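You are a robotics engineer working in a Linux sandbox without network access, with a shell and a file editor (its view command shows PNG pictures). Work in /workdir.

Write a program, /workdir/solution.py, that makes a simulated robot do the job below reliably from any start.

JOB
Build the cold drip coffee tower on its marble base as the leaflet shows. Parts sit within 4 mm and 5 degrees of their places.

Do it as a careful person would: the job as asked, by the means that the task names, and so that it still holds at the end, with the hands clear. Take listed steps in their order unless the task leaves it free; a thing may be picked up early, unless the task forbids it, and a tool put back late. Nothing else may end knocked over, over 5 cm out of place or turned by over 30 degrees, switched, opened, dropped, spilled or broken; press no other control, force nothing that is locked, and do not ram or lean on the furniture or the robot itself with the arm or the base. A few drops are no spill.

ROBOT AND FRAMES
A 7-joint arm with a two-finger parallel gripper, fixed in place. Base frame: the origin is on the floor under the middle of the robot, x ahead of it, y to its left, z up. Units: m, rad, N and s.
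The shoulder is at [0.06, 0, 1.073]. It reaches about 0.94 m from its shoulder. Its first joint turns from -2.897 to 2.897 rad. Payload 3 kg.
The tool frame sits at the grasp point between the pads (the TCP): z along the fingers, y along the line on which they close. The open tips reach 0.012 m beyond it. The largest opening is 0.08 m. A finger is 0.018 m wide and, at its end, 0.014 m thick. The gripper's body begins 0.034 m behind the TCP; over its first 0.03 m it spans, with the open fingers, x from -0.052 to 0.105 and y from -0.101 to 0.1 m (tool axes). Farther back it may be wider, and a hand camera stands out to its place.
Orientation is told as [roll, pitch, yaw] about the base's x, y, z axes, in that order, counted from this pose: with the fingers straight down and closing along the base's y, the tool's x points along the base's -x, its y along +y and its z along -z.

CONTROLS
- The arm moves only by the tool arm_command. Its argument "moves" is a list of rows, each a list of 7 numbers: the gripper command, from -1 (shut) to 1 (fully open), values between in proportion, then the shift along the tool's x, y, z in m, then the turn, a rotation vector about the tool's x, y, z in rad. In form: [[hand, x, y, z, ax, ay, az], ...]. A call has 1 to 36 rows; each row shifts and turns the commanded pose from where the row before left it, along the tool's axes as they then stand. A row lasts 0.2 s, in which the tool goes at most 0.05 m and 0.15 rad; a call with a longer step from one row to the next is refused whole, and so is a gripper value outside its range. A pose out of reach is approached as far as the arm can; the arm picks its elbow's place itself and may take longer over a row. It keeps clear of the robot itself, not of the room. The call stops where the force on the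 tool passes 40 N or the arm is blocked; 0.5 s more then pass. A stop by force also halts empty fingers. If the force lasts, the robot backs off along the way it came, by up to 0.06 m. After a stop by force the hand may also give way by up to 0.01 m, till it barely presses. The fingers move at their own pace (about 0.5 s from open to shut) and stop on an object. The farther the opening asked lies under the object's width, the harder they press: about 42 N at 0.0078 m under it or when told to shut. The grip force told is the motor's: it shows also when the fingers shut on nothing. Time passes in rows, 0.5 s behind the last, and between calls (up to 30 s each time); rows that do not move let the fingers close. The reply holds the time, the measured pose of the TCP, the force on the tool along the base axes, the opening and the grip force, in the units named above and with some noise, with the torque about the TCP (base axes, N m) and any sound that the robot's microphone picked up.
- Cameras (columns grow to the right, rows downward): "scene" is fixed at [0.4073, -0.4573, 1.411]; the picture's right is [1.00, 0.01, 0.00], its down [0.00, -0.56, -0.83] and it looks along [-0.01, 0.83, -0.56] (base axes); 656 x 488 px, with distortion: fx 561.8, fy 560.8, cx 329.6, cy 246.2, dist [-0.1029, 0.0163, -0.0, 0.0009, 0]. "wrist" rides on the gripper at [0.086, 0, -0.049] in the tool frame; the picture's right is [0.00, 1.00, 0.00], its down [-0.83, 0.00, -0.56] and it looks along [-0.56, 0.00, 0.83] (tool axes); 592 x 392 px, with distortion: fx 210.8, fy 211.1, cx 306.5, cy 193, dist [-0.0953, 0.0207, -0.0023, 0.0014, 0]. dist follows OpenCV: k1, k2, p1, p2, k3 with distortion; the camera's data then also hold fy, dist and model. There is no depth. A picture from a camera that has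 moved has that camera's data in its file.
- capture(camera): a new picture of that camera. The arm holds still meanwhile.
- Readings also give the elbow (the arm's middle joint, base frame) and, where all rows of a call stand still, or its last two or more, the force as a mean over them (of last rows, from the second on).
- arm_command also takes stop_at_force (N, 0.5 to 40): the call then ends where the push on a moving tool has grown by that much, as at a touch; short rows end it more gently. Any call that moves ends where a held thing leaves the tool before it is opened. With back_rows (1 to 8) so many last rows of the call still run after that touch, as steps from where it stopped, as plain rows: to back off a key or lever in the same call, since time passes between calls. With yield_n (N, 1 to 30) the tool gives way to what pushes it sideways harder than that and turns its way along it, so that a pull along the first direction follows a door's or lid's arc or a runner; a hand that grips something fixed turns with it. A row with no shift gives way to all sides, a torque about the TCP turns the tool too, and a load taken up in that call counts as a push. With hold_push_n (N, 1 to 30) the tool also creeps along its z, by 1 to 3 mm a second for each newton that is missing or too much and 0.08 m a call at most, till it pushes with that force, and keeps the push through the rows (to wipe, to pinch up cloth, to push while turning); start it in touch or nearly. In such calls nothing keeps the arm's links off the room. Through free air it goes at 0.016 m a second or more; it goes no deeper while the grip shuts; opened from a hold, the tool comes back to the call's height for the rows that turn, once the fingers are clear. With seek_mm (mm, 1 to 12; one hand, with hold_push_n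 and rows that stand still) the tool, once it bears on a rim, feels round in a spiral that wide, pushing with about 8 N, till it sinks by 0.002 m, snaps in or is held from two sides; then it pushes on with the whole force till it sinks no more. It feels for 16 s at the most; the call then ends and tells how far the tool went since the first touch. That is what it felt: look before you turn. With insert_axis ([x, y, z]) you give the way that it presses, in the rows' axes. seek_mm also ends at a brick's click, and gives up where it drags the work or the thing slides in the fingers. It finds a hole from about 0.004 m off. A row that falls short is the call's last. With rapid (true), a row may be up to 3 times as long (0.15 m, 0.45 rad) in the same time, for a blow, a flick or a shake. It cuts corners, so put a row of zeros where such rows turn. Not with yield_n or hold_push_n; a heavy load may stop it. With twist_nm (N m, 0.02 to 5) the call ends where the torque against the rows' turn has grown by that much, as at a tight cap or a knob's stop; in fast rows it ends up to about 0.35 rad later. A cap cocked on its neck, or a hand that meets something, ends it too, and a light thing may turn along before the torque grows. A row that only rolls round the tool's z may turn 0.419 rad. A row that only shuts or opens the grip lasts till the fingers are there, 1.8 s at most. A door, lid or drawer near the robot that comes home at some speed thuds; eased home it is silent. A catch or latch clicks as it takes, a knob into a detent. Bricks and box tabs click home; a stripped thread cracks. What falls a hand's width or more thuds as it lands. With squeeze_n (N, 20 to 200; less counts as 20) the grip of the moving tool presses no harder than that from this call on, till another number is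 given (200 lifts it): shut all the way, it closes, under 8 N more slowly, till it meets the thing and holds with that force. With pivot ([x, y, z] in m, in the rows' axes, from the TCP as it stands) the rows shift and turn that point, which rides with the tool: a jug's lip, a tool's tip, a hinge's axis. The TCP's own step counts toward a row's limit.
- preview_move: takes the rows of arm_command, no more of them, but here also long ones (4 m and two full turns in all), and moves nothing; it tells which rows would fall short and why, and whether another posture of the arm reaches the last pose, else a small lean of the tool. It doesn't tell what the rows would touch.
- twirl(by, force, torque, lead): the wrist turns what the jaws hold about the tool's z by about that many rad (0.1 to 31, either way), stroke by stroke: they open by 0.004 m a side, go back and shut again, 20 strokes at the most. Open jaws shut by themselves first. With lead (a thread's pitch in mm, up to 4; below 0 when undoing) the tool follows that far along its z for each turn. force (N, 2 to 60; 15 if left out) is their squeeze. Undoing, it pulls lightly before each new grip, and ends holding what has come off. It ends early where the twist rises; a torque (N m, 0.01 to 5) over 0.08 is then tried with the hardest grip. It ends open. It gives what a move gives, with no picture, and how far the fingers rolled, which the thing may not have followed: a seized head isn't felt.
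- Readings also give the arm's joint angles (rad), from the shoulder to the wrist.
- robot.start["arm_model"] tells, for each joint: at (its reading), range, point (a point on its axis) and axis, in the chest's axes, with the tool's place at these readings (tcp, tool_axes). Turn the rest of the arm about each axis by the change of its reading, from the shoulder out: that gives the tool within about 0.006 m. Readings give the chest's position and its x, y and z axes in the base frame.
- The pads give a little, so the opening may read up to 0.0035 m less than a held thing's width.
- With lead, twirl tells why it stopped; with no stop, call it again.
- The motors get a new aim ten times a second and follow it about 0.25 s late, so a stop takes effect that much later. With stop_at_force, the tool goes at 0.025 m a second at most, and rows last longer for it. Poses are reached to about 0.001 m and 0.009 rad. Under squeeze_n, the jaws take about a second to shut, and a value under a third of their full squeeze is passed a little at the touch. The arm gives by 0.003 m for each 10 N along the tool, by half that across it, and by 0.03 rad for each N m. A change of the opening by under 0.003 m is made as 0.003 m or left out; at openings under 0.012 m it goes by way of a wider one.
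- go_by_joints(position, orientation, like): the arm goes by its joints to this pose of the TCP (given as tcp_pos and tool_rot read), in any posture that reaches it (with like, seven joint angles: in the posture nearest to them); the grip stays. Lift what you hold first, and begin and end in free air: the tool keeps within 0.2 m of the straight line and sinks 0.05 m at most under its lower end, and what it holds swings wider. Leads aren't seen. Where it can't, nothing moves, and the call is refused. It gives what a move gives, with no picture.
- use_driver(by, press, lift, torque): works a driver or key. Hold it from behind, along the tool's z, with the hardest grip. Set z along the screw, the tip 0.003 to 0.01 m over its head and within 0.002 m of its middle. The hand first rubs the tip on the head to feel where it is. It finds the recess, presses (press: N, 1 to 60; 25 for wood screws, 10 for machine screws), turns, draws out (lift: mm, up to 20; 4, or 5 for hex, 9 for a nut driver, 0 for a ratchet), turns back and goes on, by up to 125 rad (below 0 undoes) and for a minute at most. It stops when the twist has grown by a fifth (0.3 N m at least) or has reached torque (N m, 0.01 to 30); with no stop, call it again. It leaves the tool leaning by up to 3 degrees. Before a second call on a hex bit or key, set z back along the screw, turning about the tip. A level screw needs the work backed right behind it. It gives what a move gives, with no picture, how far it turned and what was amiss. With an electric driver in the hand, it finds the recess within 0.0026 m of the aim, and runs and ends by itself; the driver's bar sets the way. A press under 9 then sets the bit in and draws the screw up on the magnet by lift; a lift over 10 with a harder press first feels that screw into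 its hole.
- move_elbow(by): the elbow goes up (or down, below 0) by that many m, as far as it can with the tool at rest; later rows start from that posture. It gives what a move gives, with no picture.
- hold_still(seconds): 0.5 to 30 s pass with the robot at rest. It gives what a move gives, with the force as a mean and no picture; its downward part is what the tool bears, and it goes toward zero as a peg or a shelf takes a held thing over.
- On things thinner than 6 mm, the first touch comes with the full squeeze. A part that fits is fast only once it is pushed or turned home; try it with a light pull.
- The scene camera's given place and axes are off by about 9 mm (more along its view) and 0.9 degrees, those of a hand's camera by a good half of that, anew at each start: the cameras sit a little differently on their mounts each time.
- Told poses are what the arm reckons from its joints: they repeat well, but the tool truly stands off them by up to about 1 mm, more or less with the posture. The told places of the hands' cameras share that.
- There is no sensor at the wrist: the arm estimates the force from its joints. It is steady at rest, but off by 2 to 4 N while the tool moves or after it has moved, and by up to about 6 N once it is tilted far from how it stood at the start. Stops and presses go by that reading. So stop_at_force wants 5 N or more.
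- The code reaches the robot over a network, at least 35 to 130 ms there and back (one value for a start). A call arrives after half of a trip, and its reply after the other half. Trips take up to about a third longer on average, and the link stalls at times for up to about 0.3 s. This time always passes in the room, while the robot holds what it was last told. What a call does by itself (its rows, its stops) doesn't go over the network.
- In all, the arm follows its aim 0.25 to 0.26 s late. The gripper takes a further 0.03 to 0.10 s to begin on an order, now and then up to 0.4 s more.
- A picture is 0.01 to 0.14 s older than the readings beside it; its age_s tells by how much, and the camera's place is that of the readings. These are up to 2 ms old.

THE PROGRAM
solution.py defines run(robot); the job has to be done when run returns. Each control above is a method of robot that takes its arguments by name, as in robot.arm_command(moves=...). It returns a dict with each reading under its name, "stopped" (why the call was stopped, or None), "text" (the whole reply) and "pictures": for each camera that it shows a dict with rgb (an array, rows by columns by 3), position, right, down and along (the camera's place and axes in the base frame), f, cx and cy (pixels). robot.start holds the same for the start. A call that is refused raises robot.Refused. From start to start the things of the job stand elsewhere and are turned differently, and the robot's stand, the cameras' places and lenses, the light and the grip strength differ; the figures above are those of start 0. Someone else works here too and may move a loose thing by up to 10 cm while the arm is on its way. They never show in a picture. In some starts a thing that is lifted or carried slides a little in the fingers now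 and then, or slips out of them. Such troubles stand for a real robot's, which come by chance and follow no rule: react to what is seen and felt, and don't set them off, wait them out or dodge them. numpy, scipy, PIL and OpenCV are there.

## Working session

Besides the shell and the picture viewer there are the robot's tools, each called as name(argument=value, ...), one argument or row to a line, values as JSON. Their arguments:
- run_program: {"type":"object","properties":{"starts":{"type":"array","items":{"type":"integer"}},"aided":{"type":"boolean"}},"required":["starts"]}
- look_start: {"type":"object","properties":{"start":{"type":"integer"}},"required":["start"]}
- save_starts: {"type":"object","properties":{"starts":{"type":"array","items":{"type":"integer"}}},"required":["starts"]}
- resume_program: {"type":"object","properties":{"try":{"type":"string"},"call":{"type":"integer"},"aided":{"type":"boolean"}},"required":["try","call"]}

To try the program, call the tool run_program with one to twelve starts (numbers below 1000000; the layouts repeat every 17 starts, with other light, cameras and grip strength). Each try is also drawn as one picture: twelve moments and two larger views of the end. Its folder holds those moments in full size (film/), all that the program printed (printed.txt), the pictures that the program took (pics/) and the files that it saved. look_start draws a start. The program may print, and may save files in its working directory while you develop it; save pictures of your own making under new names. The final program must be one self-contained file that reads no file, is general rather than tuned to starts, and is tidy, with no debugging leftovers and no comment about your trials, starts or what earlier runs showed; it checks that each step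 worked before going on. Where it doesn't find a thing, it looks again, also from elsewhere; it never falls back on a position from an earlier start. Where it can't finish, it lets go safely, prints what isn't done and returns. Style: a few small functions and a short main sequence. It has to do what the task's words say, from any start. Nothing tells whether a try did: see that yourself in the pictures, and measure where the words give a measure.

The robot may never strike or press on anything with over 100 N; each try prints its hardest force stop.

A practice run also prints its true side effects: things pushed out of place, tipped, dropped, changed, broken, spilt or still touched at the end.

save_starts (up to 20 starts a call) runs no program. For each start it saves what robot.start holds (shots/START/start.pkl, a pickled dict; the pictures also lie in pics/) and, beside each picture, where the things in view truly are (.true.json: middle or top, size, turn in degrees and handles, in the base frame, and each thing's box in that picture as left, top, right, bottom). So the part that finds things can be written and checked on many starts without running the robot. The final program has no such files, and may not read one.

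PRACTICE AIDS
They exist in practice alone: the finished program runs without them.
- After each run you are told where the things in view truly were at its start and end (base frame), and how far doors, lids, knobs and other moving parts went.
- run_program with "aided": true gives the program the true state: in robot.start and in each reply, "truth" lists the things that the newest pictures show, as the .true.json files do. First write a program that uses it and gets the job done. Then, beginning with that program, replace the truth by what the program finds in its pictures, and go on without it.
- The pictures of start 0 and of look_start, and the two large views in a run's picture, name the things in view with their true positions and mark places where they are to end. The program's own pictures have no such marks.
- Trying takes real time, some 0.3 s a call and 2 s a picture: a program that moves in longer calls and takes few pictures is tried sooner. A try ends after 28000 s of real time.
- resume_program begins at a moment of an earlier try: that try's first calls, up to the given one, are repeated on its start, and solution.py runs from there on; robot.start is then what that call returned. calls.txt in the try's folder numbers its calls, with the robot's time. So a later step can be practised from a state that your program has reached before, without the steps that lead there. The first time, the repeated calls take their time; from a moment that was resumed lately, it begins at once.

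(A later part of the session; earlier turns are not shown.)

View /workdir/tmp/a.png

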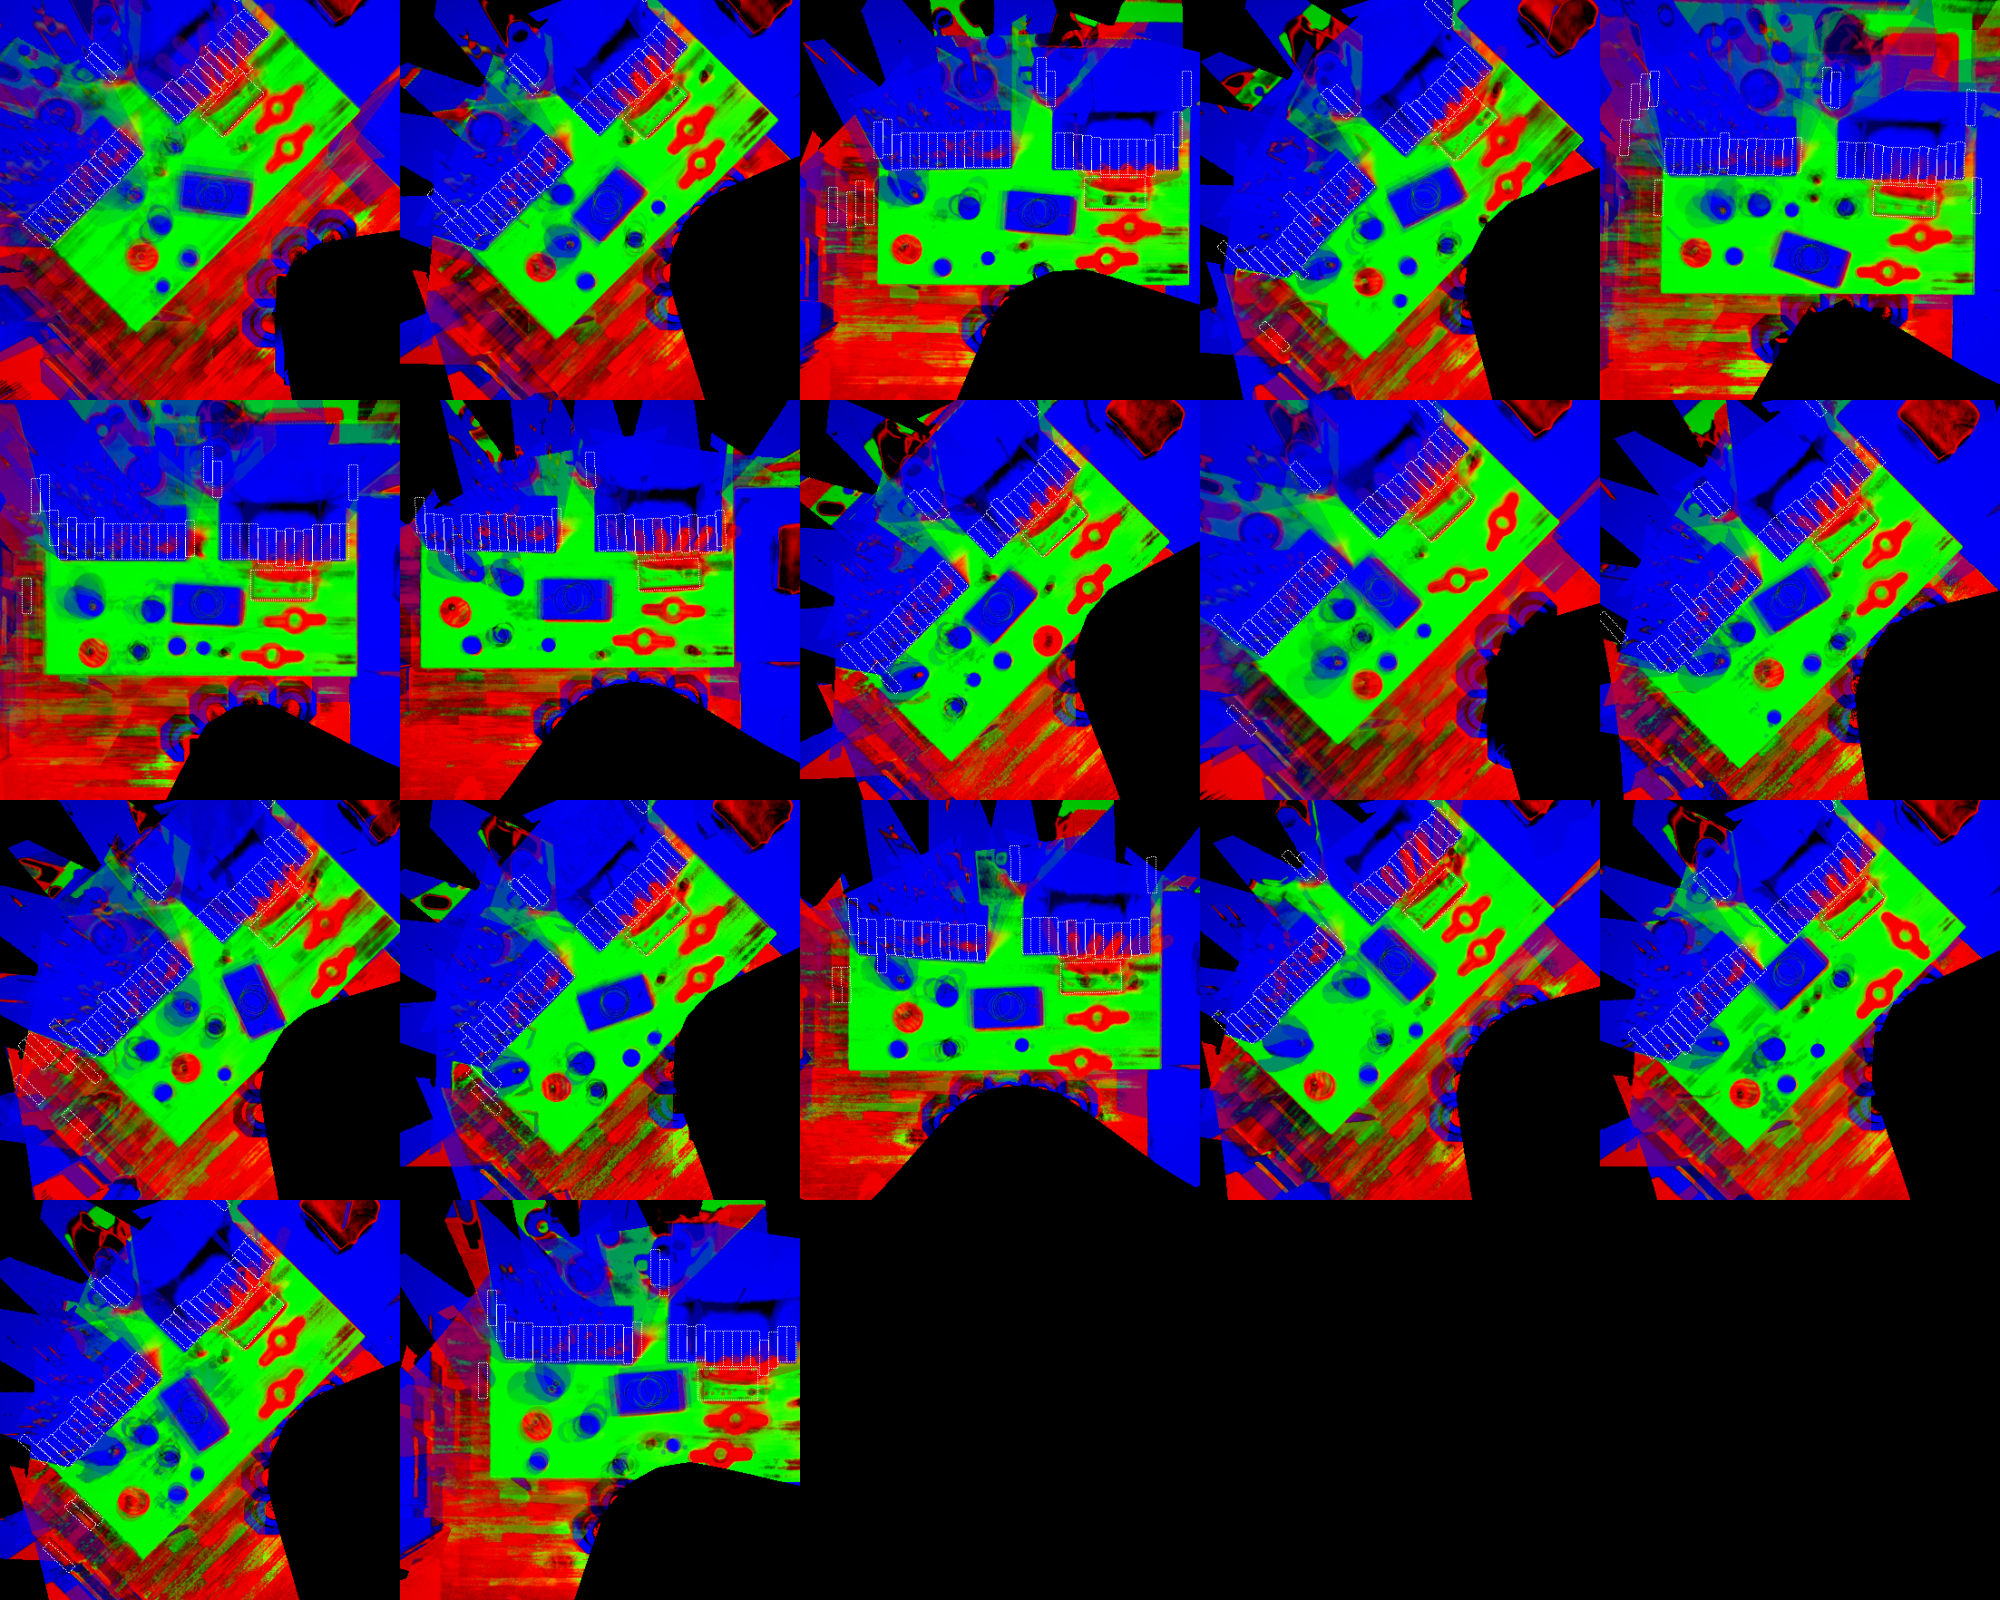

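```bash
cd /workdir; ls; ls src dev; cat src/a_geometry.py
```

```text
dev
pics
runs
shots
solution.py
src
start0
tmp
dev:
__pycache__
ba.py
c1.py
c2.py
c3.py
c4.py
c5.py
cal2.npy
collect.py
collect2.py
core.py
data.py
h1.py
h2.py
k1.py
lib.py
mer.py
mounts.pkl
o1.py
o2.py
o3.py
off.py
t1.py
t2.py
t3.py
vis.py
walls.pkl

src:
a_geometry.py
b_vision.py
c_planning.py
"""Builds the cold drip coffee tower on its marble base.

The wrist camera finds each part by its colours and measures it by laying the part's
outline over the edges in the pictures. Grips and paths are chosen for clearance, and
each part is measured in the hand, set in by feel and looked at before the next one.
"""
from collections import namedtuple
from dataclasses import dataclass, replace
from functools import lru_cache
from itertools import product

import cv2
import numpy as np
from numpy.linalg import inv, norm
from scipy.ndimage import gaussian_filter1d, maximum_filter
from scipy.spatial.transform import Rotation

MM = 0.001
TABLE = 0.74
SHOULDER = np.array([0.06, 0.0, 1.073])
CAMERA = np.array([0.086, 0.0, -0.049])     # the wrist camera's place in the tool frame
UP = np.array([0.0, 0.0, 1.0])


class Trouble(Exception):
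    """A step did not go as planned."""


# ---------------------------------------------------------------- poses (4 x 4 matrices)

def frame(p=(0, 0, 0), R=np.eye(3)):
    T = np.eye(4)
    T[:3, :3], T[:3, 3] = R, p
    return T


def twist(d):
    return frame(d[:3], Rotation.from_rotvec(d[3:6]).as_matrix())


def upright(p, yaw=0.0):
    return twist([*p, 0, 0, yaw])


def tool_pose(p, yaw, lean=0.0, roll=0.0):
    """Fingers down, turned by yaw; a positive lean swings the tips forward."""
    return frame(p, Rotation.from_euler("xyz", [roll, -lean, yaw]).as_matrix() * [-1, 1, -1])


def out_of(T, P):
    return P @ T[:3, :3].T + T[:3, 3]


def into(T, P):
    return (P - T[:3, 3]) @ T[:3, :3]


def unit(v):
    return v / np.maximum(norm(v, axis=-1, keepdims=True), 1e-12)


def heading(v):
    return np.arctan2(v[1], v[0])


def wrap(angle, low=-np.pi):
    return (angle - low) % (2 * np.pi) + low


def polar(radius, azimuth, z):
    return np.array([SHOULDER[0] + radius * np.cos(azimuth), SHOULDER[1] + radius * np.sin(azimuth), z])


def apart(A, B):
    """Horizontal distance between two poses."""
    return norm(A[:2, 3] - B[:2, 3])


def tilt(T):
    return np.arccos(np.clip(T[2, 2], -1, 1))


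def lattice(low, high, step):
    axes = [np.linspace(a, b, int(np.ceil((b - a) / step)) + 1) for a, b in zip(low, high)]
    return np.stack(np.meshgrid(*axes, indexing="ij"), -1)


# ---------------------------------------------------------------- the kit (sizes in mm)

def circle(r, z, x=0):
    """Points and tangents of a level circle."""
    a = np.linspace(0, 2 * np.pi, int(np.clip(2 * r, 24, 64)), endpoint=False)
    return np.c_[(x + r * np.cos(a)) * MM, r * np.sin(a) * MM, z * MM + 0 * a, -np.sin(a), np.cos(a), 0 * a]


def lines(x, y, z):
    """Points and tangents of a level rectangle with these half sizes."""
    sides = [[a, s * y, z, 1e3, 0, 0] for s in (-1, 1) for a in np.arange(3 - x, x, 6)]
    ends = [[s * x, b, z, 0, 1e3, 0] for s in (-1, 1) for b in np.arange(3 - y, y, 6)]
    return np.array(sides + ends) * MM


def patch(inner, outer, z, x=0, y=0):
    """Points at height z whose distance from a rectangle (or a point) lies in this band."""
    P = lattice((-x - outer, -y - outer, z), (x + outer, y + outer, z), 2 + x / 20).reshape(-1, 3)
    distance = norm(np.maximum(abs(P[:, :2]) - (x, y), 0), axis=1)
    return P[(distance >= inner) & (distance <= outer)] * MM


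@dataclass(eq=False)
class Shape:
    name: str
    height: float
    blocks: np.ndarray              # footprint, as rounded rectangles: half x, half y, radius
    edges: np.ndarray               # creases that show in pictures: points and tangents
    paint: list                     # what it looks like from above: colour, weight, points
    profile: np.ndarray = None      # (radius, height) from foot to top, for turned parts
    opaque: bool = True
    bore: float = 0.0

    def gap(self, Q):
        """Distance of points (in the shape's frame) from the footprint, negative inside."""
        d = abs(Q[..., None, :2]) - self.blocks[:, :2]
        return (norm(np.maximum(d, 0), axis=-1) + np.minimum(d.max(-1), 0) - self.blocks[:, 2]).min(-1)

    def radius(self, z):
        return np.interp(z, self.profile[:, 1], self.profile[:, 0])

    def contains(self, Q):
        r, z = norm(Q[..., :2], axis=-1), Q[..., 2]
        gap = self.gap(Q) if self.profile is None else r - self.radius(z)
        return (gap < -0.3 * MM) & (r >= self.bore) & (z > 0.2 * MM) & (z < self.height - 0.2 * MM)

    def outline(self, eye):
        """The creases and, as seen from eye, the silhouette."""
        if self.profile is None:
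            return self.edges
        z = np.arange(1.3 * MM, self.height, 2 * MM)
        r = self.radius(z)
        slope = (self.radius(z + 0.1 * MM) - r) / (0.1 * MM)
        cosine = (r - slope * (z - eye[2])) / max(norm(eye[:2]), 1e-6)
        z, r, slope, cosine = (np.tile(v[abs(cosine) < 0.97], 2) for v in (z, r, slope, cosine))
        a = heading(eye) + np.arccos(cosine) * np.repeat([1, -1], len(z) // 2)
        c, s = np.cos(a), np.sin(a)
        return np.r_[self.edges, np.c_[r * c, r * s, z, unit(np.c_[slope * c, slope * s, np.ones(len(z))])]]


def turned(name, profile, circles, paint, opaque=True):
    profile = np.array(profile) * MM
    return Shape(name, profile[-1, 1], np.array([[0, 0, profile[:, 0].max()]]),
                 np.vstack([circle(*c) for c in circles]), paint, profile, opaque)


def flat(name, height, blocks, edges, paint, **more):
    return Shape(name, height * MM, np.array(blocks) * MM, np.vstack(edges), paint, **more)


def shelf_edges(z):
    ring, sides, ends = circle(43, z), lines(85, 17, z), np.r_[circle(17, z, 85), circle(17, z, -85)]
    return np.r_[circle(27.8, z), ring[abs(ring[:, 1]) > 19 * MM], ends[abs(ends[:, 0]) > 85 * MM],
                 sides[(abs(sides[:, 0]) > 42 * MM) & (sides[:, 3] > 0)]]


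BASE = flat("base", 30, [(110, 60, 0)],
            [lines(110, 60, 30), circle(40.5, 36), circle(45, 36), circle(6.05, 30, 85), circle(6.05, 30, -85)],
            [("pale", 1, patch(0, 5, 30, 100, 50)), ("pale", -1, patch(12, 25, 30, 110, 60)),
             ("pale", -0.3, patch(41, 45, 36))])
SHELF = flat("shelf", 12, [(0, 0, 43), (85, 0, 17)],
             [shelf_edges(12), shelf_edges(0), circle(6.1, 12, 85), circle(6.1, 12, -85)],
             [("dark", 0.5, patch(30, 41, 10)), ("dark", 1, patch(0, 12, 10, 85)),
              ("dark", -0.5, patch(0, 20, 6)), ("dark", -0.5, patch(26, 32, 6, 85))], bore=27.8 * MM)
RACK = flat("rack", 28, [(100, 50, 0)], [lines(100, 50, 28)], [])
BACKDROP = flat("backdrop", 295, [(15, 60, 0)], [lines(15, 60, 0)], [], opaque=False)
CARAFE = turned("carafe", [(37, 0), (38.8, 3), (38.8, 45), (27, 63), (28, 65), (28, 77), (27, 77), (27, 82)],
                [(27.7, 65), (27.8, 76.8), (38.5, 1), (28.8, 82)],
                [("black", 1, patch(26.5, 29, 71)), ("black", -1, patch(36, 44, 71)), ("pale", 0.3, patch(0, 24, 30))],
                opaque=False)
POST = turned("post", [(4.5, 0), (5.6, 2), (5.6, 26), (13, 26), (13, 136)],
              [(13, 136), (6.1, 136), (13, 26), (5, 0.5)],
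              [("dark", 0.6, patch(0, 11, 136)), ("dark", 0.4, patch(0, 9, 80)), ("dark", -0.6, patch(17, 24, 136))])
CUP = turned("cup", [(26.7, 0), (26.7, 34), (32.6, 34), (32.6, 39), (27, 39), (27, 72)],
             [(26.8, 39), (32.5, 39), (32.5, 34), (27, 72), (24.8, 72), (26.5, 1)],
             [("brass", 1, patch(27, 32, 37)), ("pale", 0.5, patch(0, 20, 37))], opaque=False)
FILTER = turned("filter", [(22.3, 0), (22.3, 4.5), (2.5, 4.5), (2.5, 38), (7, 44), (7, 55), (6.3, 57)],
                [(22.3, 4.5), (6.5, 56.5)],
                [("pale", 1, patch(0, 20, 4)), ("pale", -1, patch(26, 33, 4))])
DISH = turned("dish", [(23, 0), (23, 6), (28, 6), (28, 18)], [(28, 18), (24.8, 18), (27.8, 6.5)],
              [("pale", 1, patch(0, 26, 14)), ("pale", -1, patch(34, 41, 14))])
FINIAL = turned("finial", [(4.5, 0), (5.6, 2), (5.6, 26), (13, 26), (13, 29.5), (8, 31), (10.6, 36),
                           (10.6, 46), (9.5, 49), (4, 52)], [(13.1, 26), (12.9, 29.3), (10.2, 48)],
                [("brass", 1, patch(0, 9, 42)), ("brass", 0.3, patch(0, 10, 28)), ("brass", -1, patch(18, 26, 35))])
BOWL = turned("bowl", [(26, 0), (26, 22), (46, 36), (46, 85)], [(45.8, 85), (43.8, 85), (6.2, 26), (9.8, 26)],
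              [("pale", 1, patch(16, 40, 45)), ("pale", -0.7, patch(0, 8, 20)), ("pale", -0.4, patch(52, 60, 70))],
              opaque=False)
NEEDLE = turned("needle", [(1.5, 0), (4, 14), (4, 50), (7.9, 56), (7.9, 70), (7, 71)], [(7.8, 70.3), (7.8, 56.5)],
                [("red", 1, patch(0, 6, 63)), ("red", -1, patch(14, 22, 63))])
LID = turned("lid", [(42, 0), (42, 6), (48, 6), (48, 13), (11, 14), (11, 29), (9, 32)], [(47.8, 13), (9.5, 31)],
             [("dark", 1, patch(18, 45, 13)), ("dark", -1, patch(54, 62, 8)), ("brass", 0.3, patch(0, 9, 26))])
KIT = [BASE, SHELF, SHELF, LID, POST, POST, POST, POST, NEEDLE, CARAFE, CUP, FINIAL, FINIAL, DISH, FILTER, BOWL]

# How each part is gripped (mm): height of the fingertips, their distance from its axis,
# the width there, the opening to come with, the opening to let go with; the most lean (rad).
Grip = namedtuple("Grip", "tips offset width opening release lean")
GRIPS = {CARAFE: Grip(65, 0, 56, 76, 70, 0.45), POST: Grip(111, 0, 26, 39, 39, 0.6),
         SHELF: Grip(1.5, 35.4, 16, 32, 28, 0.3), CUP: Grip(49, 0, 54, 72, 68, 0.45),
         FILTER: Grip(49, 0, 13.5, 30, 16.5, 0.15), DISH: Grip(7.5, 0, 56, 72, 68, 0.45),
         FINIAL: Grip(32, 0, 21, 38, 36, 0.6), BOWL: Grip(62, 45, 4, 26, 22, 0.45),
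         NEEDLE: Grip(55, 0, 16, 32, 26, 0.3), LID: Grip(16.5, 0, 22, 40, 40, 0.45)}

# The leaflet's steps, numbered from 1 (0 is the base): the steps a part rests on, the place
# of its foot on them (mm), how deep it goes in, and the step whose hole it must find as well.
Step = namedtuple("Step", "shape on x z depth below", defaults=[None])
STEPS = [Step(CARAFE, [0], 0, 30, 6), Step(POST, [0], 85, 4, 26), Step(POST, [0], -85, 4, 26),
         Step(SHELF, [2, 3], 0, 136, 0), Step(CUP, [4], 0, -22, 34), Step(FILTER, [5], 0, 4, 68),
         Step(DISH, [5], 0, 66, 6), Step(POST, [4], 85, -14, 26, 2), Step(POST, [4], -85, -14, 26, 3),
         Step(SHELF, [8, 9], 0, 136, 0), Step(FINIAL, [10], 85, -14, 26, 8), Step(FINIAL, [10], -85, -14, 26, 9),
         Step(BOWL, [10], 0, -11, 23), Step(NEEDLE, [13], 0, 4, 22), Step(LID, [13], 0, 79, 6)]


@dataclass(eq=False)
class Part:
    shape: Shape
    T: np.ndarray               # pose of the middle of its foot; in the tool frame while it is held
    held: bool = False

    def pose(self, tool):
        return tool @ self.T if self.held else self.T

    @property
    def top(self):
        return self.T[2, 3] + self.shape.height


def hand_boxes(opening):
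    """Corner pairs, in the tool frame, of the fingers (first six), the body and the camera."""
    w = opening / 2 / MM
    finger = np.array([[(-9, w, -4), (9, w + 14.5, 12)], [(-10, w + 3, -17), (10, w + 25, -4)],
                       [(-11, w + 8, -34), (11, w + 36, -17)]])
    body = [[(-22, -102, -60), (22, 102, -34)], [(-36, -104, -160), (36, 104, -60)],
            [(-52, -18, -85), (-22, 18, -34)], [(36, -18, -100), (106, 18, -33)]]
    return np.r_[finger, np.sort(finger * [1, -1, 1], axis=1), body] * MM


def seat(step, tower):
    """Where the step's part belongs, given the parts already in the tower."""
    feet = [out_of(tower[i].T, np.array([step.x, 0, step.z]) * MM) for i in step.on]
    return upright(np.mean(feet, 0), heading(feet[0] - feet[-1]))
```

```bash
cd /workdir; cat src/b_vision.py
```

```text
# ---------------------------------------------------------------- seeing

def sample(image, uv):
    return cv2.remap(image, uv.astype(np.float32), None, cv2.INTER_LINEAR)


class View:
    """A wrist picture and the tool's pose and opening when it was taken."""

    def __init__(self, picture, tool, opening, mount):
        self.lens, self.tool = {k: picture[k] for k in ("f", "fy", "cx", "cy", "dist")}, tool
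        self.mount = mount      # shared by all views, so that calibrating it corrects them all
        self.rgb = cv2.GaussianBlur(picture["rgb"].astype(np.float32), (0, 0), 0.5)
        self.gx, self.gy = (cv2.Scharr(self.rgb, -1, *d) / 32 for d in ((1, 0), (0, 1)))
        self.open = np.zeros(self.rgb.shape[:2], np.float32)
        self.open[3:int(picture["cy"] + 0.78 * picture["fy"]), 3:-3] = 1
        for low, high in hand_boxes(opening)[:6]:
            corners = self.project(out_of(tool, np.array(list(product(*zip(low - MM, high + MM))))))
            cv2.fillConvexPoly(self.open, cv2.convexHull(np.rint(corners).astype(np.int32)), 0)

    @property
    def camera(self):
        return self.tool @ self.mount

    def project(self, P):
        Q = into(self.camera, P)
        x, y = (np.clip(Q[..., i] / np.maximum(Q[..., 2], 1e-4), -2.5, 2.5) for i in (0, 1))
        k1, k2, p1, p2, k3 = self.lens["dist"]
        r = x * x + y * y
        scale = 1 + r * (k1 + r * (k2 + r * k3))
        u = x * scale + 2 * p1 * x * y + p2 * (r + 2 * x * x)
        v = y * scale + 2 * p2 * x * y + p1 * (r + 2 * y * y)
        return np.stack([self.lens["f"] * u + self.lens["cx"], self.lens["fy"] * v + self.lens["cy"]], -1)

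    def shows(self, uv):
        return sample(self.open, uv.reshape(len(uv), -1, 2)).reshape(uv.shape[:-1]) > 0.99

    def colours(self, table):
        """How far each pixel has each of the kit's colours, judged against the table top."""
        uv = self.project(table)
        wood = np.median(sample(self.rgb, uv)[self.shows(uv)], 0)
        red, light, blue = np.moveaxis(np.log((self.rgb + 10) / (wood + 10)), -1, 0)
        red, blue = red - light, blue - light

        def ramp(value, none, full):
            return np.clip((value - none) / (full - none), 0, 1)
        brass = ramp(blue, -0.12, -0.45) * ramp(red, 0.22, 0.14) * ramp(light, -0.9, -0.6)
        return {"pale": ramp(red, -0.05, -0.12) * ramp(blue, 0.04, 0.13) * ramp(light, -1.3, -0.9),
                "dark": ramp(light, -0.15, -0.4) * ramp(red, -0.08, -0.02) * ramp(red, 0.6, 0.4) * (1 - brass),
                "black": ramp(light, -0.4, -1.0) * ramp(red, 0.12, 0.04),
                "wood": ramp(abs(red), 0.1, 0.06) * ramp(abs(blue), 0.16, 0.1) * ramp(light, -0.5, -0.3),
                "red": ramp(red, 0.4, 0.7), "brass": brass}


def hidden(P, view, scene):
    """Which points lie behind an opaque part, as the camera sees them."""
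    ray = view.camera[:3, 3] - P
    along = np.minimum(np.geomspace(1.5 * MM, 0.3, 36) / norm(ray, axis=1, keepdims=True), 1)
    Q = P[:, None] + ray[:, None] * along[..., None]
    low, high = Q.min((0, 1)), Q.max((0, 1))
    behind = np.zeros(len(P), bool)
    for part in scene:
        T = part.pose(view.tool)
        size = part.shape.blocks.sum(1).max() + part.shape.height * np.sin(tilt(T))
        if part.shape.opaque and norm((T[:3, 3] - np.clip(T[:3, 3], low, high))[:2]) < size:
            behind |= part.shape.contains(into(T, Q)).any(1)
    return behind


def scan(part, view, scene, offsets):
    """Edge strength across the part's visible outline, and the outline's shift (px) per
    unit of twist of the part (about the TCP if it is held) and of the camera."""
    T, camera = part.pose(view.tool), view.camera
    outline = part.shape.outline(into(T, camera[:3, 3]))
    P, tangent = out_of(T, outline[:, :3]), outline[:, 3:] @ T[:3, :3].T
    uv = view.project(P)
    seen = view.shows(uv)
    if seen.any():
        seen[seen] = ~hidden(P[seen], view, {part, *scene})
    if not seen.any():
        return np.zeros((0, len(offsets))), np.zeros((0, 12))
    P, tangent, uv = P[seen], tangent[seen], uv[seen]
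    slope = np.stack([view.project(P + d) - uv for d in np.eye(3) * 1e-5], -1) / 1e-5
    along = unit(np.einsum("nij,nj->ni", slope, tangent))
    across = along[:, ::-1] * [1, -1]
    at = uv[:, None] + offsets[:, None] * across[:, None]
    gx, gy = (cv2.remap(g, at.astype(np.float32), None, cv2.INTER_CUBIC) for g in (view.gx, view.gy))
    edge, skew = (norm(gx * d[:, :1, None] + gy * d[:, 1:, None], axis=2) for d in (across, along))
    pull = np.einsum("ni,nij->nj", across, slope)
    by_part, by_camera = (np.c_[pull @ F[:3, :3], np.cross(P - F[:3, 3], pull) @ F[:3, :3]]
                          for F in (view.tool if part.held else T, camera))
    return np.sqrt(np.maximum(edge ** 2 - 2 * skew ** 2, 0)) * view.shows(at), np.c_[by_part, -by_camera]


def scan_all(part, views, scene, span):
    offsets = np.arange(-2 * span, 2 * span + 1) / 2
    edge, J = map(np.vstack, zip(*(scan(part, view, scene, offsets) for view in views)))
    return offsets, edge, J


def nudge(part, d):
    part.T = twist(d) @ part.T if part.held else part.T @ twist(d)


def saturate(edge):
    return edge ** 2 / (edge ** 2 + 36)


def nearest_edges(offsets, edge, width):
    """For each outline point the offset and strength of the best edge within about width."""
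    left, mid, right = edge[:, :-2], edge[:, 1:-1], edge[:, 2:]
    peak = (mid > left) & (mid >= right)
    place = offsets[1:-1] + peak * 0.25 * (right - left) / np.maximum(2 * mid - left - right, 1e-6)
    strength = peak * saturate(mid) * np.sqrt(mid / (mid.max(1, keepdims=True) + 1e-6))
    best = np.arange(len(edge)), (strength * np.exp(-0.5 * (place / width) ** 2)).argmax(1)
    return place[best], strength[best]


def snap(part, views, scene, sigma):
    """Moves the part, by a few sigma at most, to where its outline meets the most edges."""
    J = scan_all(part, views, scene, 1)[2][:, :6]
    if len(J) < 12:
        return
    span = int(np.clip(3 * norm(J * sigma, axis=1).max(), 4, 45))
    _, edge, J = scan_all(part, views, scene, span)
    noise = np.r_[np.zeros((1, 6)), np.random.default_rng(0).uniform(-2.5, 2.5, (900, 6))] * sigma
    best = np.zeros(6)
    for scale in (1, 0.3, 0.1):
        blurred = gaussian_filter1d(saturate(edge), 1 + scale * span / 8, axis=1)
        trial = best + scale * noise
        column = np.clip(np.rint(2 * (trial @ J[:, :6].T + span)).astype(int), 0, 4 * span)
        merit = blurred[np.arange(len(J)), column].mean(1) - 0.003 * norm(trial / (sigma + 1e-9), axis=1) ** 2
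        best = trial[merit.argmax()]
    nudge(part, best)


def refine(part, views, scene, sigma, camera_sigma=(0,) * 6, widths=(1.5, 1, 0.7)):
    """Least-squares fit of the outline to the edges; sigma says how far each of the six
    freedoms may stray. Returns the share of the outline that then lies on edges."""
    sigma, total = np.r_[sigma, camera_sigma], np.zeros(12)
    for width in widths:
        offsets, edge, J = scan_all(part, views, scene, int(2 * width + 1.7))
        if len(J) < 12:
            return np.nan
        miss, strength = nearest_edges(offsets, edge, width)
        J, step = J * sigma, np.zeros(12)
        for _ in range(5):
            near = 1 / (1 + ((miss - J @ step) / (0.6 * width)) ** 2)
            weighted = J.T * strength * near * min(1, 60 * len(views) / len(J))
            step = np.linalg.solve(weighted @ J + np.eye(12), weighted @ miss - total)
        total += step
        nudge(part, (step * sigma)[:6])
        views[0].mount[:] = views[0].mount @ twist((step * sigma)[6:])
    return np.mean(strength * near)


def leeway(shift, lift, tip=0.0, turn=0.0):
    return np.array([shift * MM, shift * MM, lift * MM, tip, tip, turn])


def measure(part, views, scene, sigma):
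    if part.shape.profile is not None and not part.held:
        sigma = sigma * [1, 1, 1, 1, 1, 0]
    snap(part, views, scene, sigma)
    return refine(part, views, scene, sigma)


class Map:
    """The views' colours, projected onto level planes over the table."""
    STEP = 3 * MM

    def __init__(self, views, centre, size, table):
        self.views, self.layers = views, {}
        reach = self.STEP * np.arange(-int(size / self.STEP), int(size / self.STEP) + 1)
        self.cells = np.stack(np.meshgrid(centre[0] + reach, centre[1] + reach, 0, indexing="ij"), -1)[:, :, 0]
        self.colours = [view.colours(table) for view in views]

    def layer(self, colour, z):
        if z not in self.layers:
            P = self.cells + UP * (TABLE + z)
            sums, count = dict.fromkeys(self.colours[0], 0), 0.02
            for view, colours in zip(self.views, self.colours):
                uv, ray = view.project(P), view.camera[:3, 3] - P
                weight = view.shows(uv) * (ray[..., 2] / norm(ray, axis=-1)) ** 3
                sums, count = {c: sums[c] + weight * sample(colours[c], uv) for c in sums}, count + weight
            self.layers[z] = {c: (sums[c] / count).astype(np.float32) for c in sums}
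        return self.layers[z][colour]

    def likeness(self, shape, yaw):
        total = 0
        for colour, weight, points in shape.paint:
            cell = np.rint(out_of(upright((0, 0, 0), yaw), points)[:, :2] / self.STEP).astype(int)
            half = abs(cell).max()
            kernel = np.zeros((2 * half + 1, 2 * half + 1), np.float32)
            np.add.at(kernel, tuple((cell + half).T), weight / len(cell))
            total = total + cv2.filter2D(self.layer(colour, round(points[0, 2] / 0.006) * 0.006), -1, kernel)
        return total / sum(max(weight, 0) for _, weight, _ in shape.paint)

    def guesses(self, shape, count):
        """The places whose colours are most like the shape's, each with its likeness."""
        yaws = np.arange(0, np.pi, np.radians(4)) if shape.profile is None else [0.0]
        maps = np.array([self.likeness(shape, yaw) for yaw in yaws])
        on_table = np.clip(cv2.blur(self.layer("wood", 0), (61, 61)) / 0.25, 0, 1)
        best = maps.max(0) * on_table
        peak = (best == maximum_filter(best, int(shape.blocks[0, 1:].sum() / self.STEP) + 5)) & (best > 0.12)
        cells = sorted(zip(*np.nonzero(peak)), key=lambda cell: -best[cell])[:count]
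        return [(best[c], Part(shape, upright(self.cells[c] + UP * TABLE, yaws[maps[:, c[0], c[1]].argmax()])))
                for c in cells]

    def bare(self, P):
        """Whether the table top was seen at these places."""
        return sample(self.layer("wood", 0), (P - self.cells[0, 0])[..., 1::-1] / self.STEP) > 0.2


def find(chart, wanted, known, tries=4):
    """Looks for the wanted shapes on the chart, apart from the known parts."""
    found = []
    for shape in dict.fromkeys(wanted):
        for likeness, part in chart.guesses(shape, KIT.count(shape) + tries):
            views = sorted(chart.views, key=lambda view: apart(view.camera, part.T))[:5]
            support = measure(part, views, [p for p in known if p.shape is not RACK], leeway(4, 1, turn=0.04))
            if support > 0.24:
                found.append((support * likeness, part))
    parts, wanted = [], list(wanted)
    for _, part in sorted(found, key=lambda item: -item[0]):
        free = all(p.shape.gap(into(p.T, part.T[:3, 3])) > part.shape.blocks[0, 2] / 2
                   for p in parts + known if p.shape in KIT)
        if part.shape in wanted and free:
            wanted.remove(part.shape)
            parts.append(part)
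    return parts


def rack_under(posts):
    """The rack, from its row of posts; its y axis points away from the robot."""
    feet = np.array([post.T[:3, 3] for post in posts])
    middle = feet.mean(0)
    back = np.cross(UP, np.linalg.svd((feet - middle) * [1, 1, 0])[2][0])
    back *= np.sign(back @ (middle - SHOULDER))
    return Part(RACK, upright([*(middle - 27 * MM * back)[:2], TABLE], heading(back) - np.pi / 2))


def backdrop(chart, rack, parts):
    """Slabs that fence off whatever stands behind the parts, such as the leaflets."""
    grid = out_of(rack.T, lattice((-1.2, -0.2, 0), (1.2, 0.45, 0), 0.005)[:, :, 0])
    bare = chart.bare(grid)
    own = np.any([part.shape.gap(into(part.T, grid)) < 8 * MM for part in [rack, *parts]], 0)
    slabs = []
    for row, table, taken in zip(grid[::6], bare[::6], (~bare & ~own)[::6]):
        covered = np.nonzero(np.convolve(taken, np.ones(16), "valid") > 15.5)[0]
        if len(covered) and table[:covered[0]].sum() > 8:
            front = frame(row[covered[0]], rack.T[:3, :3]) @ twist([0, 0, 0, -0.19, 0, 0])
            slabs.append(Part(BACKDROP, front @ frame([0, 60 * MM, 0])))
    return slabs
```

```bash
cd /workdir; cat src/c_planning.py; cat dev/off.py
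```

```text
# ---------------------------------------------------------------- planning

UPPER_ARM, FOREARM, STRETCH = 0.3266, 0.3928, 0.706


def arm_joints(T):
    """Elbow, wrist and flange for this tool pose, with the elbow up."""
    axis = T[:3, 2]
    wrist = flange = T[:3, 3] - 0.207 * axis
    for _ in range(3):
        d, line = norm(wrist - SHOULDER), unit(wrist - SHOULDER)
        along = min((UPPER_ARM ** 2 - FOREARM ** 2 + d * d) / (2 * d), UPPER_ARM)
        elbow = SHOULDER + along * line + np.sqrt(UPPER_ARM ** 2 - along ** 2) * unit(UP - line * line[2])
        wrist = flange - 0.088 * unit(flange - elbow - axis * (axis @ (flange - elbow)))
    return elbow, wrist, flange


def coordinates(T):
    """Radius, azimuth, height, yaw from the azimuth, lean and roll of a tool pose."""
    roll, pitch, yaw = Rotation.from_matrix(T[:3, :3] * [-1, 1, -1]).as_euler("xyz")
    azimuth = heading(T[:3, 3] - SHOULDER)
    return np.array([norm((T[:3, 3] - SHOULDER)[:2]), azimuth, T[2, 3], wrap(yaw - azimuth, -2.35), -pitch, roll])


def from_coordinates(c):
    return tool_pose(polar(*c[:3]), c[1] + c[3], c[4], c[5])


def reachable(T):
    _, wrist, flange = arm_joints(T)
    outward = (flange - wrist)[:2] @ (flange - SHOULDER)[:2] > 0
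    return outward and 0.24 < norm(wrist - SHOULDER) < STRETCH and -1.65 < coordinates(T)[3] < 3.15


def raised(T, height):
    """The pose lifted by this much, and drawn in as far as the arm's reach demands."""
    T = frame(UP * height) @ T
    arm = arm_joints(T)[1] - SHOULDER
    excess = norm(arm[:2]) - np.sqrt(max(STRETCH ** 2 - arm[2] ** 2, 0.04))
    return frame(-unit(arm * [1, 1, 0]) * max(excess, 0)) @ T


@lru_cache
def hand_points(opening):
    """Points on the skin of the hand; the fourth column is 1 on the fingers."""
    points = []
    for i, (low, high) in enumerate(hand_boxes(opening)):
        P = lattice(low, high, 9 * MM if high[2] > -50 * MM else 20 * MM).reshape(-1, 3)
        P = P[((P == high) | (P == low) & [True, True, False]).any(1)]
        points.append(np.c_[P, np.full(len(P), i < 6)])
    return np.vstack(points)


def arm_spheres(T):
    elbow, wrist, flange = arm_joints(T)
    left, back = np.cross(unit(flange - wrist), T[:3, 2]), unit(elbow - wrist)
    links = [(elbow, wrist, 0.062, 14), (wrist, flange, 0.06, 4), (flange, T[:3, 3] - 0.14 * T[:3, 2], 0.05, 4),
             (wrist + 0.08 * left, wrist + 0.07 * left + 0.14 * back, 0.056, 6)]
    return np.vstack([np.c_[np.linspace(a, b, n), np.full(n, r)] for a, b, r, n in links])


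def clearance(T, opening, scene, load=None, touched=()):
    """Least distance of the hand, the arm and its load from the scene. Each thing counts as
    solid down to the table; the fingers may come close to those that are to be touched."""
    hand, spheres = hand_points(opening), arm_spheres(T)
    P = np.r_[spheres[:, :3], out_of(T, hand[:, :3])]
    if load is not None:
        P = np.r_[P, out_of(T @ load.T, load.shape.edges[::2, :3] * [1, 1, 0])]
    radius, close = np.zeros(len(P)), np.ones(len(P), bool)
    radius[:len(spheres)] = spheres[:, 3]
    close[:len(spheres) + len(hand)] = np.r_[np.zeros(len(spheres)), hand[:, 3]]
    room = min(0.04, (P[~close, 2] - TABLE).min())
    for part in scene:
        bound = part.shape.blocks.sum(1).max() + part.shape.height * np.sin(tilt(part.T)) + room + radius
        near = (P[:, 2] - radius < part.top + room + 0.01) & (abs(P[:, 0] - part.T[0, 3]) < bound)
        near &= (abs(P[:, 1] - part.T[1, 3]) < bound) & ~(close & (part in touched))
        if near.any():
            Q = into(part.T, P[near])
            gap, above = part.shape.gap(Q), Q[:, 2] - part.shape.height
            distance = np.hypot(np.maximum(gap, 0), np.maximum(above, 0)) + np.minimum(np.maximum(gap, above), 0)
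            room = min(room, (distance - radius[near]).min())
    return room


def column_clearance(T, opening, scene, load, touched, enough):
    """Clearance at a working pose and on the way up from it."""
    if not (reachable(T) and reachable(frame(UP * 0.04) @ T)):
        return -1.0
    room = clearance(T, opening, scene, None, touched)
    for height in (0.04, 0.08, 0.12, 0.17, 0.23, 0.3):
        above = raised(T, height)
        if room > enough and (height == 0.04 or apart(above, T) > MM):
            room = min(room, clearance(above, opening, [p for p in scene if p not in touched], load))
    return room


def best_pose(poses, room_at):
    """Of (awkwardness, pose) pairs the one that best trades comfort against clearance,
    with its clearance. room_at(pose, enough) may stop early once it falls under enough."""
    ample, worth = 14 * MM, 4 / (14 * MM)
    best, best_room, best_merit = None, -1.0, -np.inf
    for awkward, pose in sorted(poses, key=lambda item: item[0]):
        enough = max((best_merit + awkward) / worth, 0)
        if enough >= ample:
            break
        room = room_at(pose, enough)
        if room > enough:
            best, best_room, best_merit = pose, room, min(room, ample) * worth - awkward
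    return best, best_room


def awkwardness(T):
    turn, lean = coordinates(T)[3:5]
    return 0.12 * turn ** 2 + 1.5 * abs(lean)


def grip_poses(part):
    grip = GRIPS[part.shape]
    leans = [lean for lean in np.arange(-4, 5) * 0.15 if abs(lean) <= grip.lean + 0.01]
    for turn, lean, side in product(np.radians(np.arange(0, 360, 10)), leans, (1, -1) if grip.offset else (0,)):
        if part.shape is not SHELF or abs(np.cos(turn)) > 0.7:
            yaw = heading(part.T[:3, 0]) + turn
            height = (grip.tips + 12 * np.cos(lean) + 9 * abs(np.sin(lean))) * MM
            aside = side * grip.offset * MM * np.array([-np.sin(yaw), np.cos(yaw), 0])
            yield tool_pose(part.T[:3, 3] + UP * height + aside, yaw, lean)


def plan_placing(load, goal, scene, enough=0.0):
    """The tool pose that puts the held part at the goal, and its clearance."""
    turns = (0, np.pi) if load.shape is SHELF else np.radians(np.arange(0, 360, 15))
    poses = [goal @ upright((0, 0, 0), turn) @ inv(load.T) for turn in turns]
    touched = [p for p in scene if p.shape in KIT and p.shape.gap(into(p.T, goal[:3, 3])) < 0 or load.shape is SHELF
               and p.shape is POST and apart(p.T, goal) < 0.09]
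    opening = GRIPS[load.shape].release * MM
    return best_pose([(awkwardness(T), T) for T in poses],
                     lambda T, least: column_clearance(T, opening, scene, load, touched, max(least, enough)))


def plan_grip(part, goal, scene):
    """A tool pose that grips the part and can also put it at the goal, and its clearance."""
    others = [p for p in scene if p is not part]
    touched = [part] + [p for p in others if p.shape is RACK and part.shape in (POST, NEEDLE, FINIAL)]

    def room_at(T, enough):
        load = Part(part.shape, inv(T) @ part.T, held=True)
        room = column_clearance(T, GRIPS[part.shape].opening * MM, others + [part], load, touched, enough)
        return room if room <= enough else min(room, plan_placing(load, goal, others, enough)[1])
    return best_pose([(awkwardness(T), T) for T in grip_poses(part)], room_at)


def between(a, b):
    """Tool poses from coordinates a (left out) to b."""
    count = int(max(abs(b - a) / [0.03, 0.045, 0.03, 0.15, 0.1, 0.1])) + 1
    return [raised(from_coordinates(c), 0) for c in np.linspace(a, b, count + 1)[1:]]


def route(start, goal, opening, scene, load):
    """Up, across at the lowest height that is clear, and down."""
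    a, b = coordinates(start), coordinates(goal)
    for level in np.arange(max(a[2], b[2]), 1.36, 0.025):
        top_a, top_b = np.r_[a[:2], level, a[3:]], np.r_[b[:2], level, b[3:]]
        across = between(top_a, top_b)
        if all(clearance(T, opening, scene, load) > 0.02 for T in [raised(from_coordinates(top_a), 0), *across]):
            return between(a, top_a) + across + between(top_b, b)[:-1] + [goal]
    raise Trouble("there is no clear way for the arm")
import sys,pickle,glob,time,json
sys.path.insert(0,'/workdir/dev')
import numpy as np
np.set_printoptions(precision=4,suppress=True,linewidth=200)
for f in sorted(glob.glob('/workdir/src/[a-z]_*.py')): exec(compile(open(f).read(),f,'exec'))
from data import survey_run,truth
from core import sheet
NAMES={'base':BASE,'post':POST,'shelf':SHELF,'finial':FINIAL,'carafe':CARAFE,'cup':CUP,'disc':FILTER,'dish':DISH,'bowl':BOWL,'needle':NEEDLE,'lid':LID,'block':RACK}
RM=Rotation.from_matrix(np.array([[0,1,0],[-.827,0,-.5622],[-.5622,0,.827]]).T).as_matrix()
def mkviews(shots,opening=None):
    mount=frame(CAMERA,RM); out=[]
    for t,r in shots:
        p=r['pictures']['wrist']; R=Rotation.from_matrix(np.c_[p['right'],p['down'],p['along']]).as_matrix()
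        tool=frame(np.array(p['position'])+[0,0,.0017],R)@inv(frame(CAMERA,RM))
        w=r['state']['gripper_width'] if 'state' in r else (opening or 0.08)
        v=View(p,tool,w,mount); v.raw=p['rgb']; v.tag=t; out.append(v)
    return out
def tparts(things): return [Part(NAMES[t['name'].split()[-1]],upright([*t['centre'][:2],t['foot_top_z'][0]],np.radians(t['yaw']))) for t in things if t['name'].split()[-1] in NAMES]
def true_parts(i): return tparts([t for L in truth(i%17).values() for t in L])
def overlay(part,view,scene=(),k=4,pad=15,gamma=1):
    T=part.pose(view.tool); E=part.shape.outline(into(T,view.camera[:3,3])); P=out_of(T,E[:,:3]); uv=view.project(P)
    ok=view.shows(uv)&~hidden(P,view,{part,*scene}); h,w=view.raw.shape[:2]
    lo=np.clip(uv.min(0)-pad,0,[w-20,h-20]).astype(int); hi=np.maximum((uv.max(0)+pad).astype(int),lo+20)
    im=cv2.resize(np.ascontiguousarray(view.raw[lo[1]:hi[1],lo[0]:hi[0],::-1]),None,fx=k,fy=k,interpolation=cv2.INTER_CUBIC)
    im=(255*(im/255.)**gamma).astype(np.uint8)
    for p in ((uv-lo+.5)*k-.5)[ok]: cv2.circle(im,(int(p[0]*16),int(p[1]*16)),16,(255,0,255),-1,cv2.LINE_AA,4)
    return im
```

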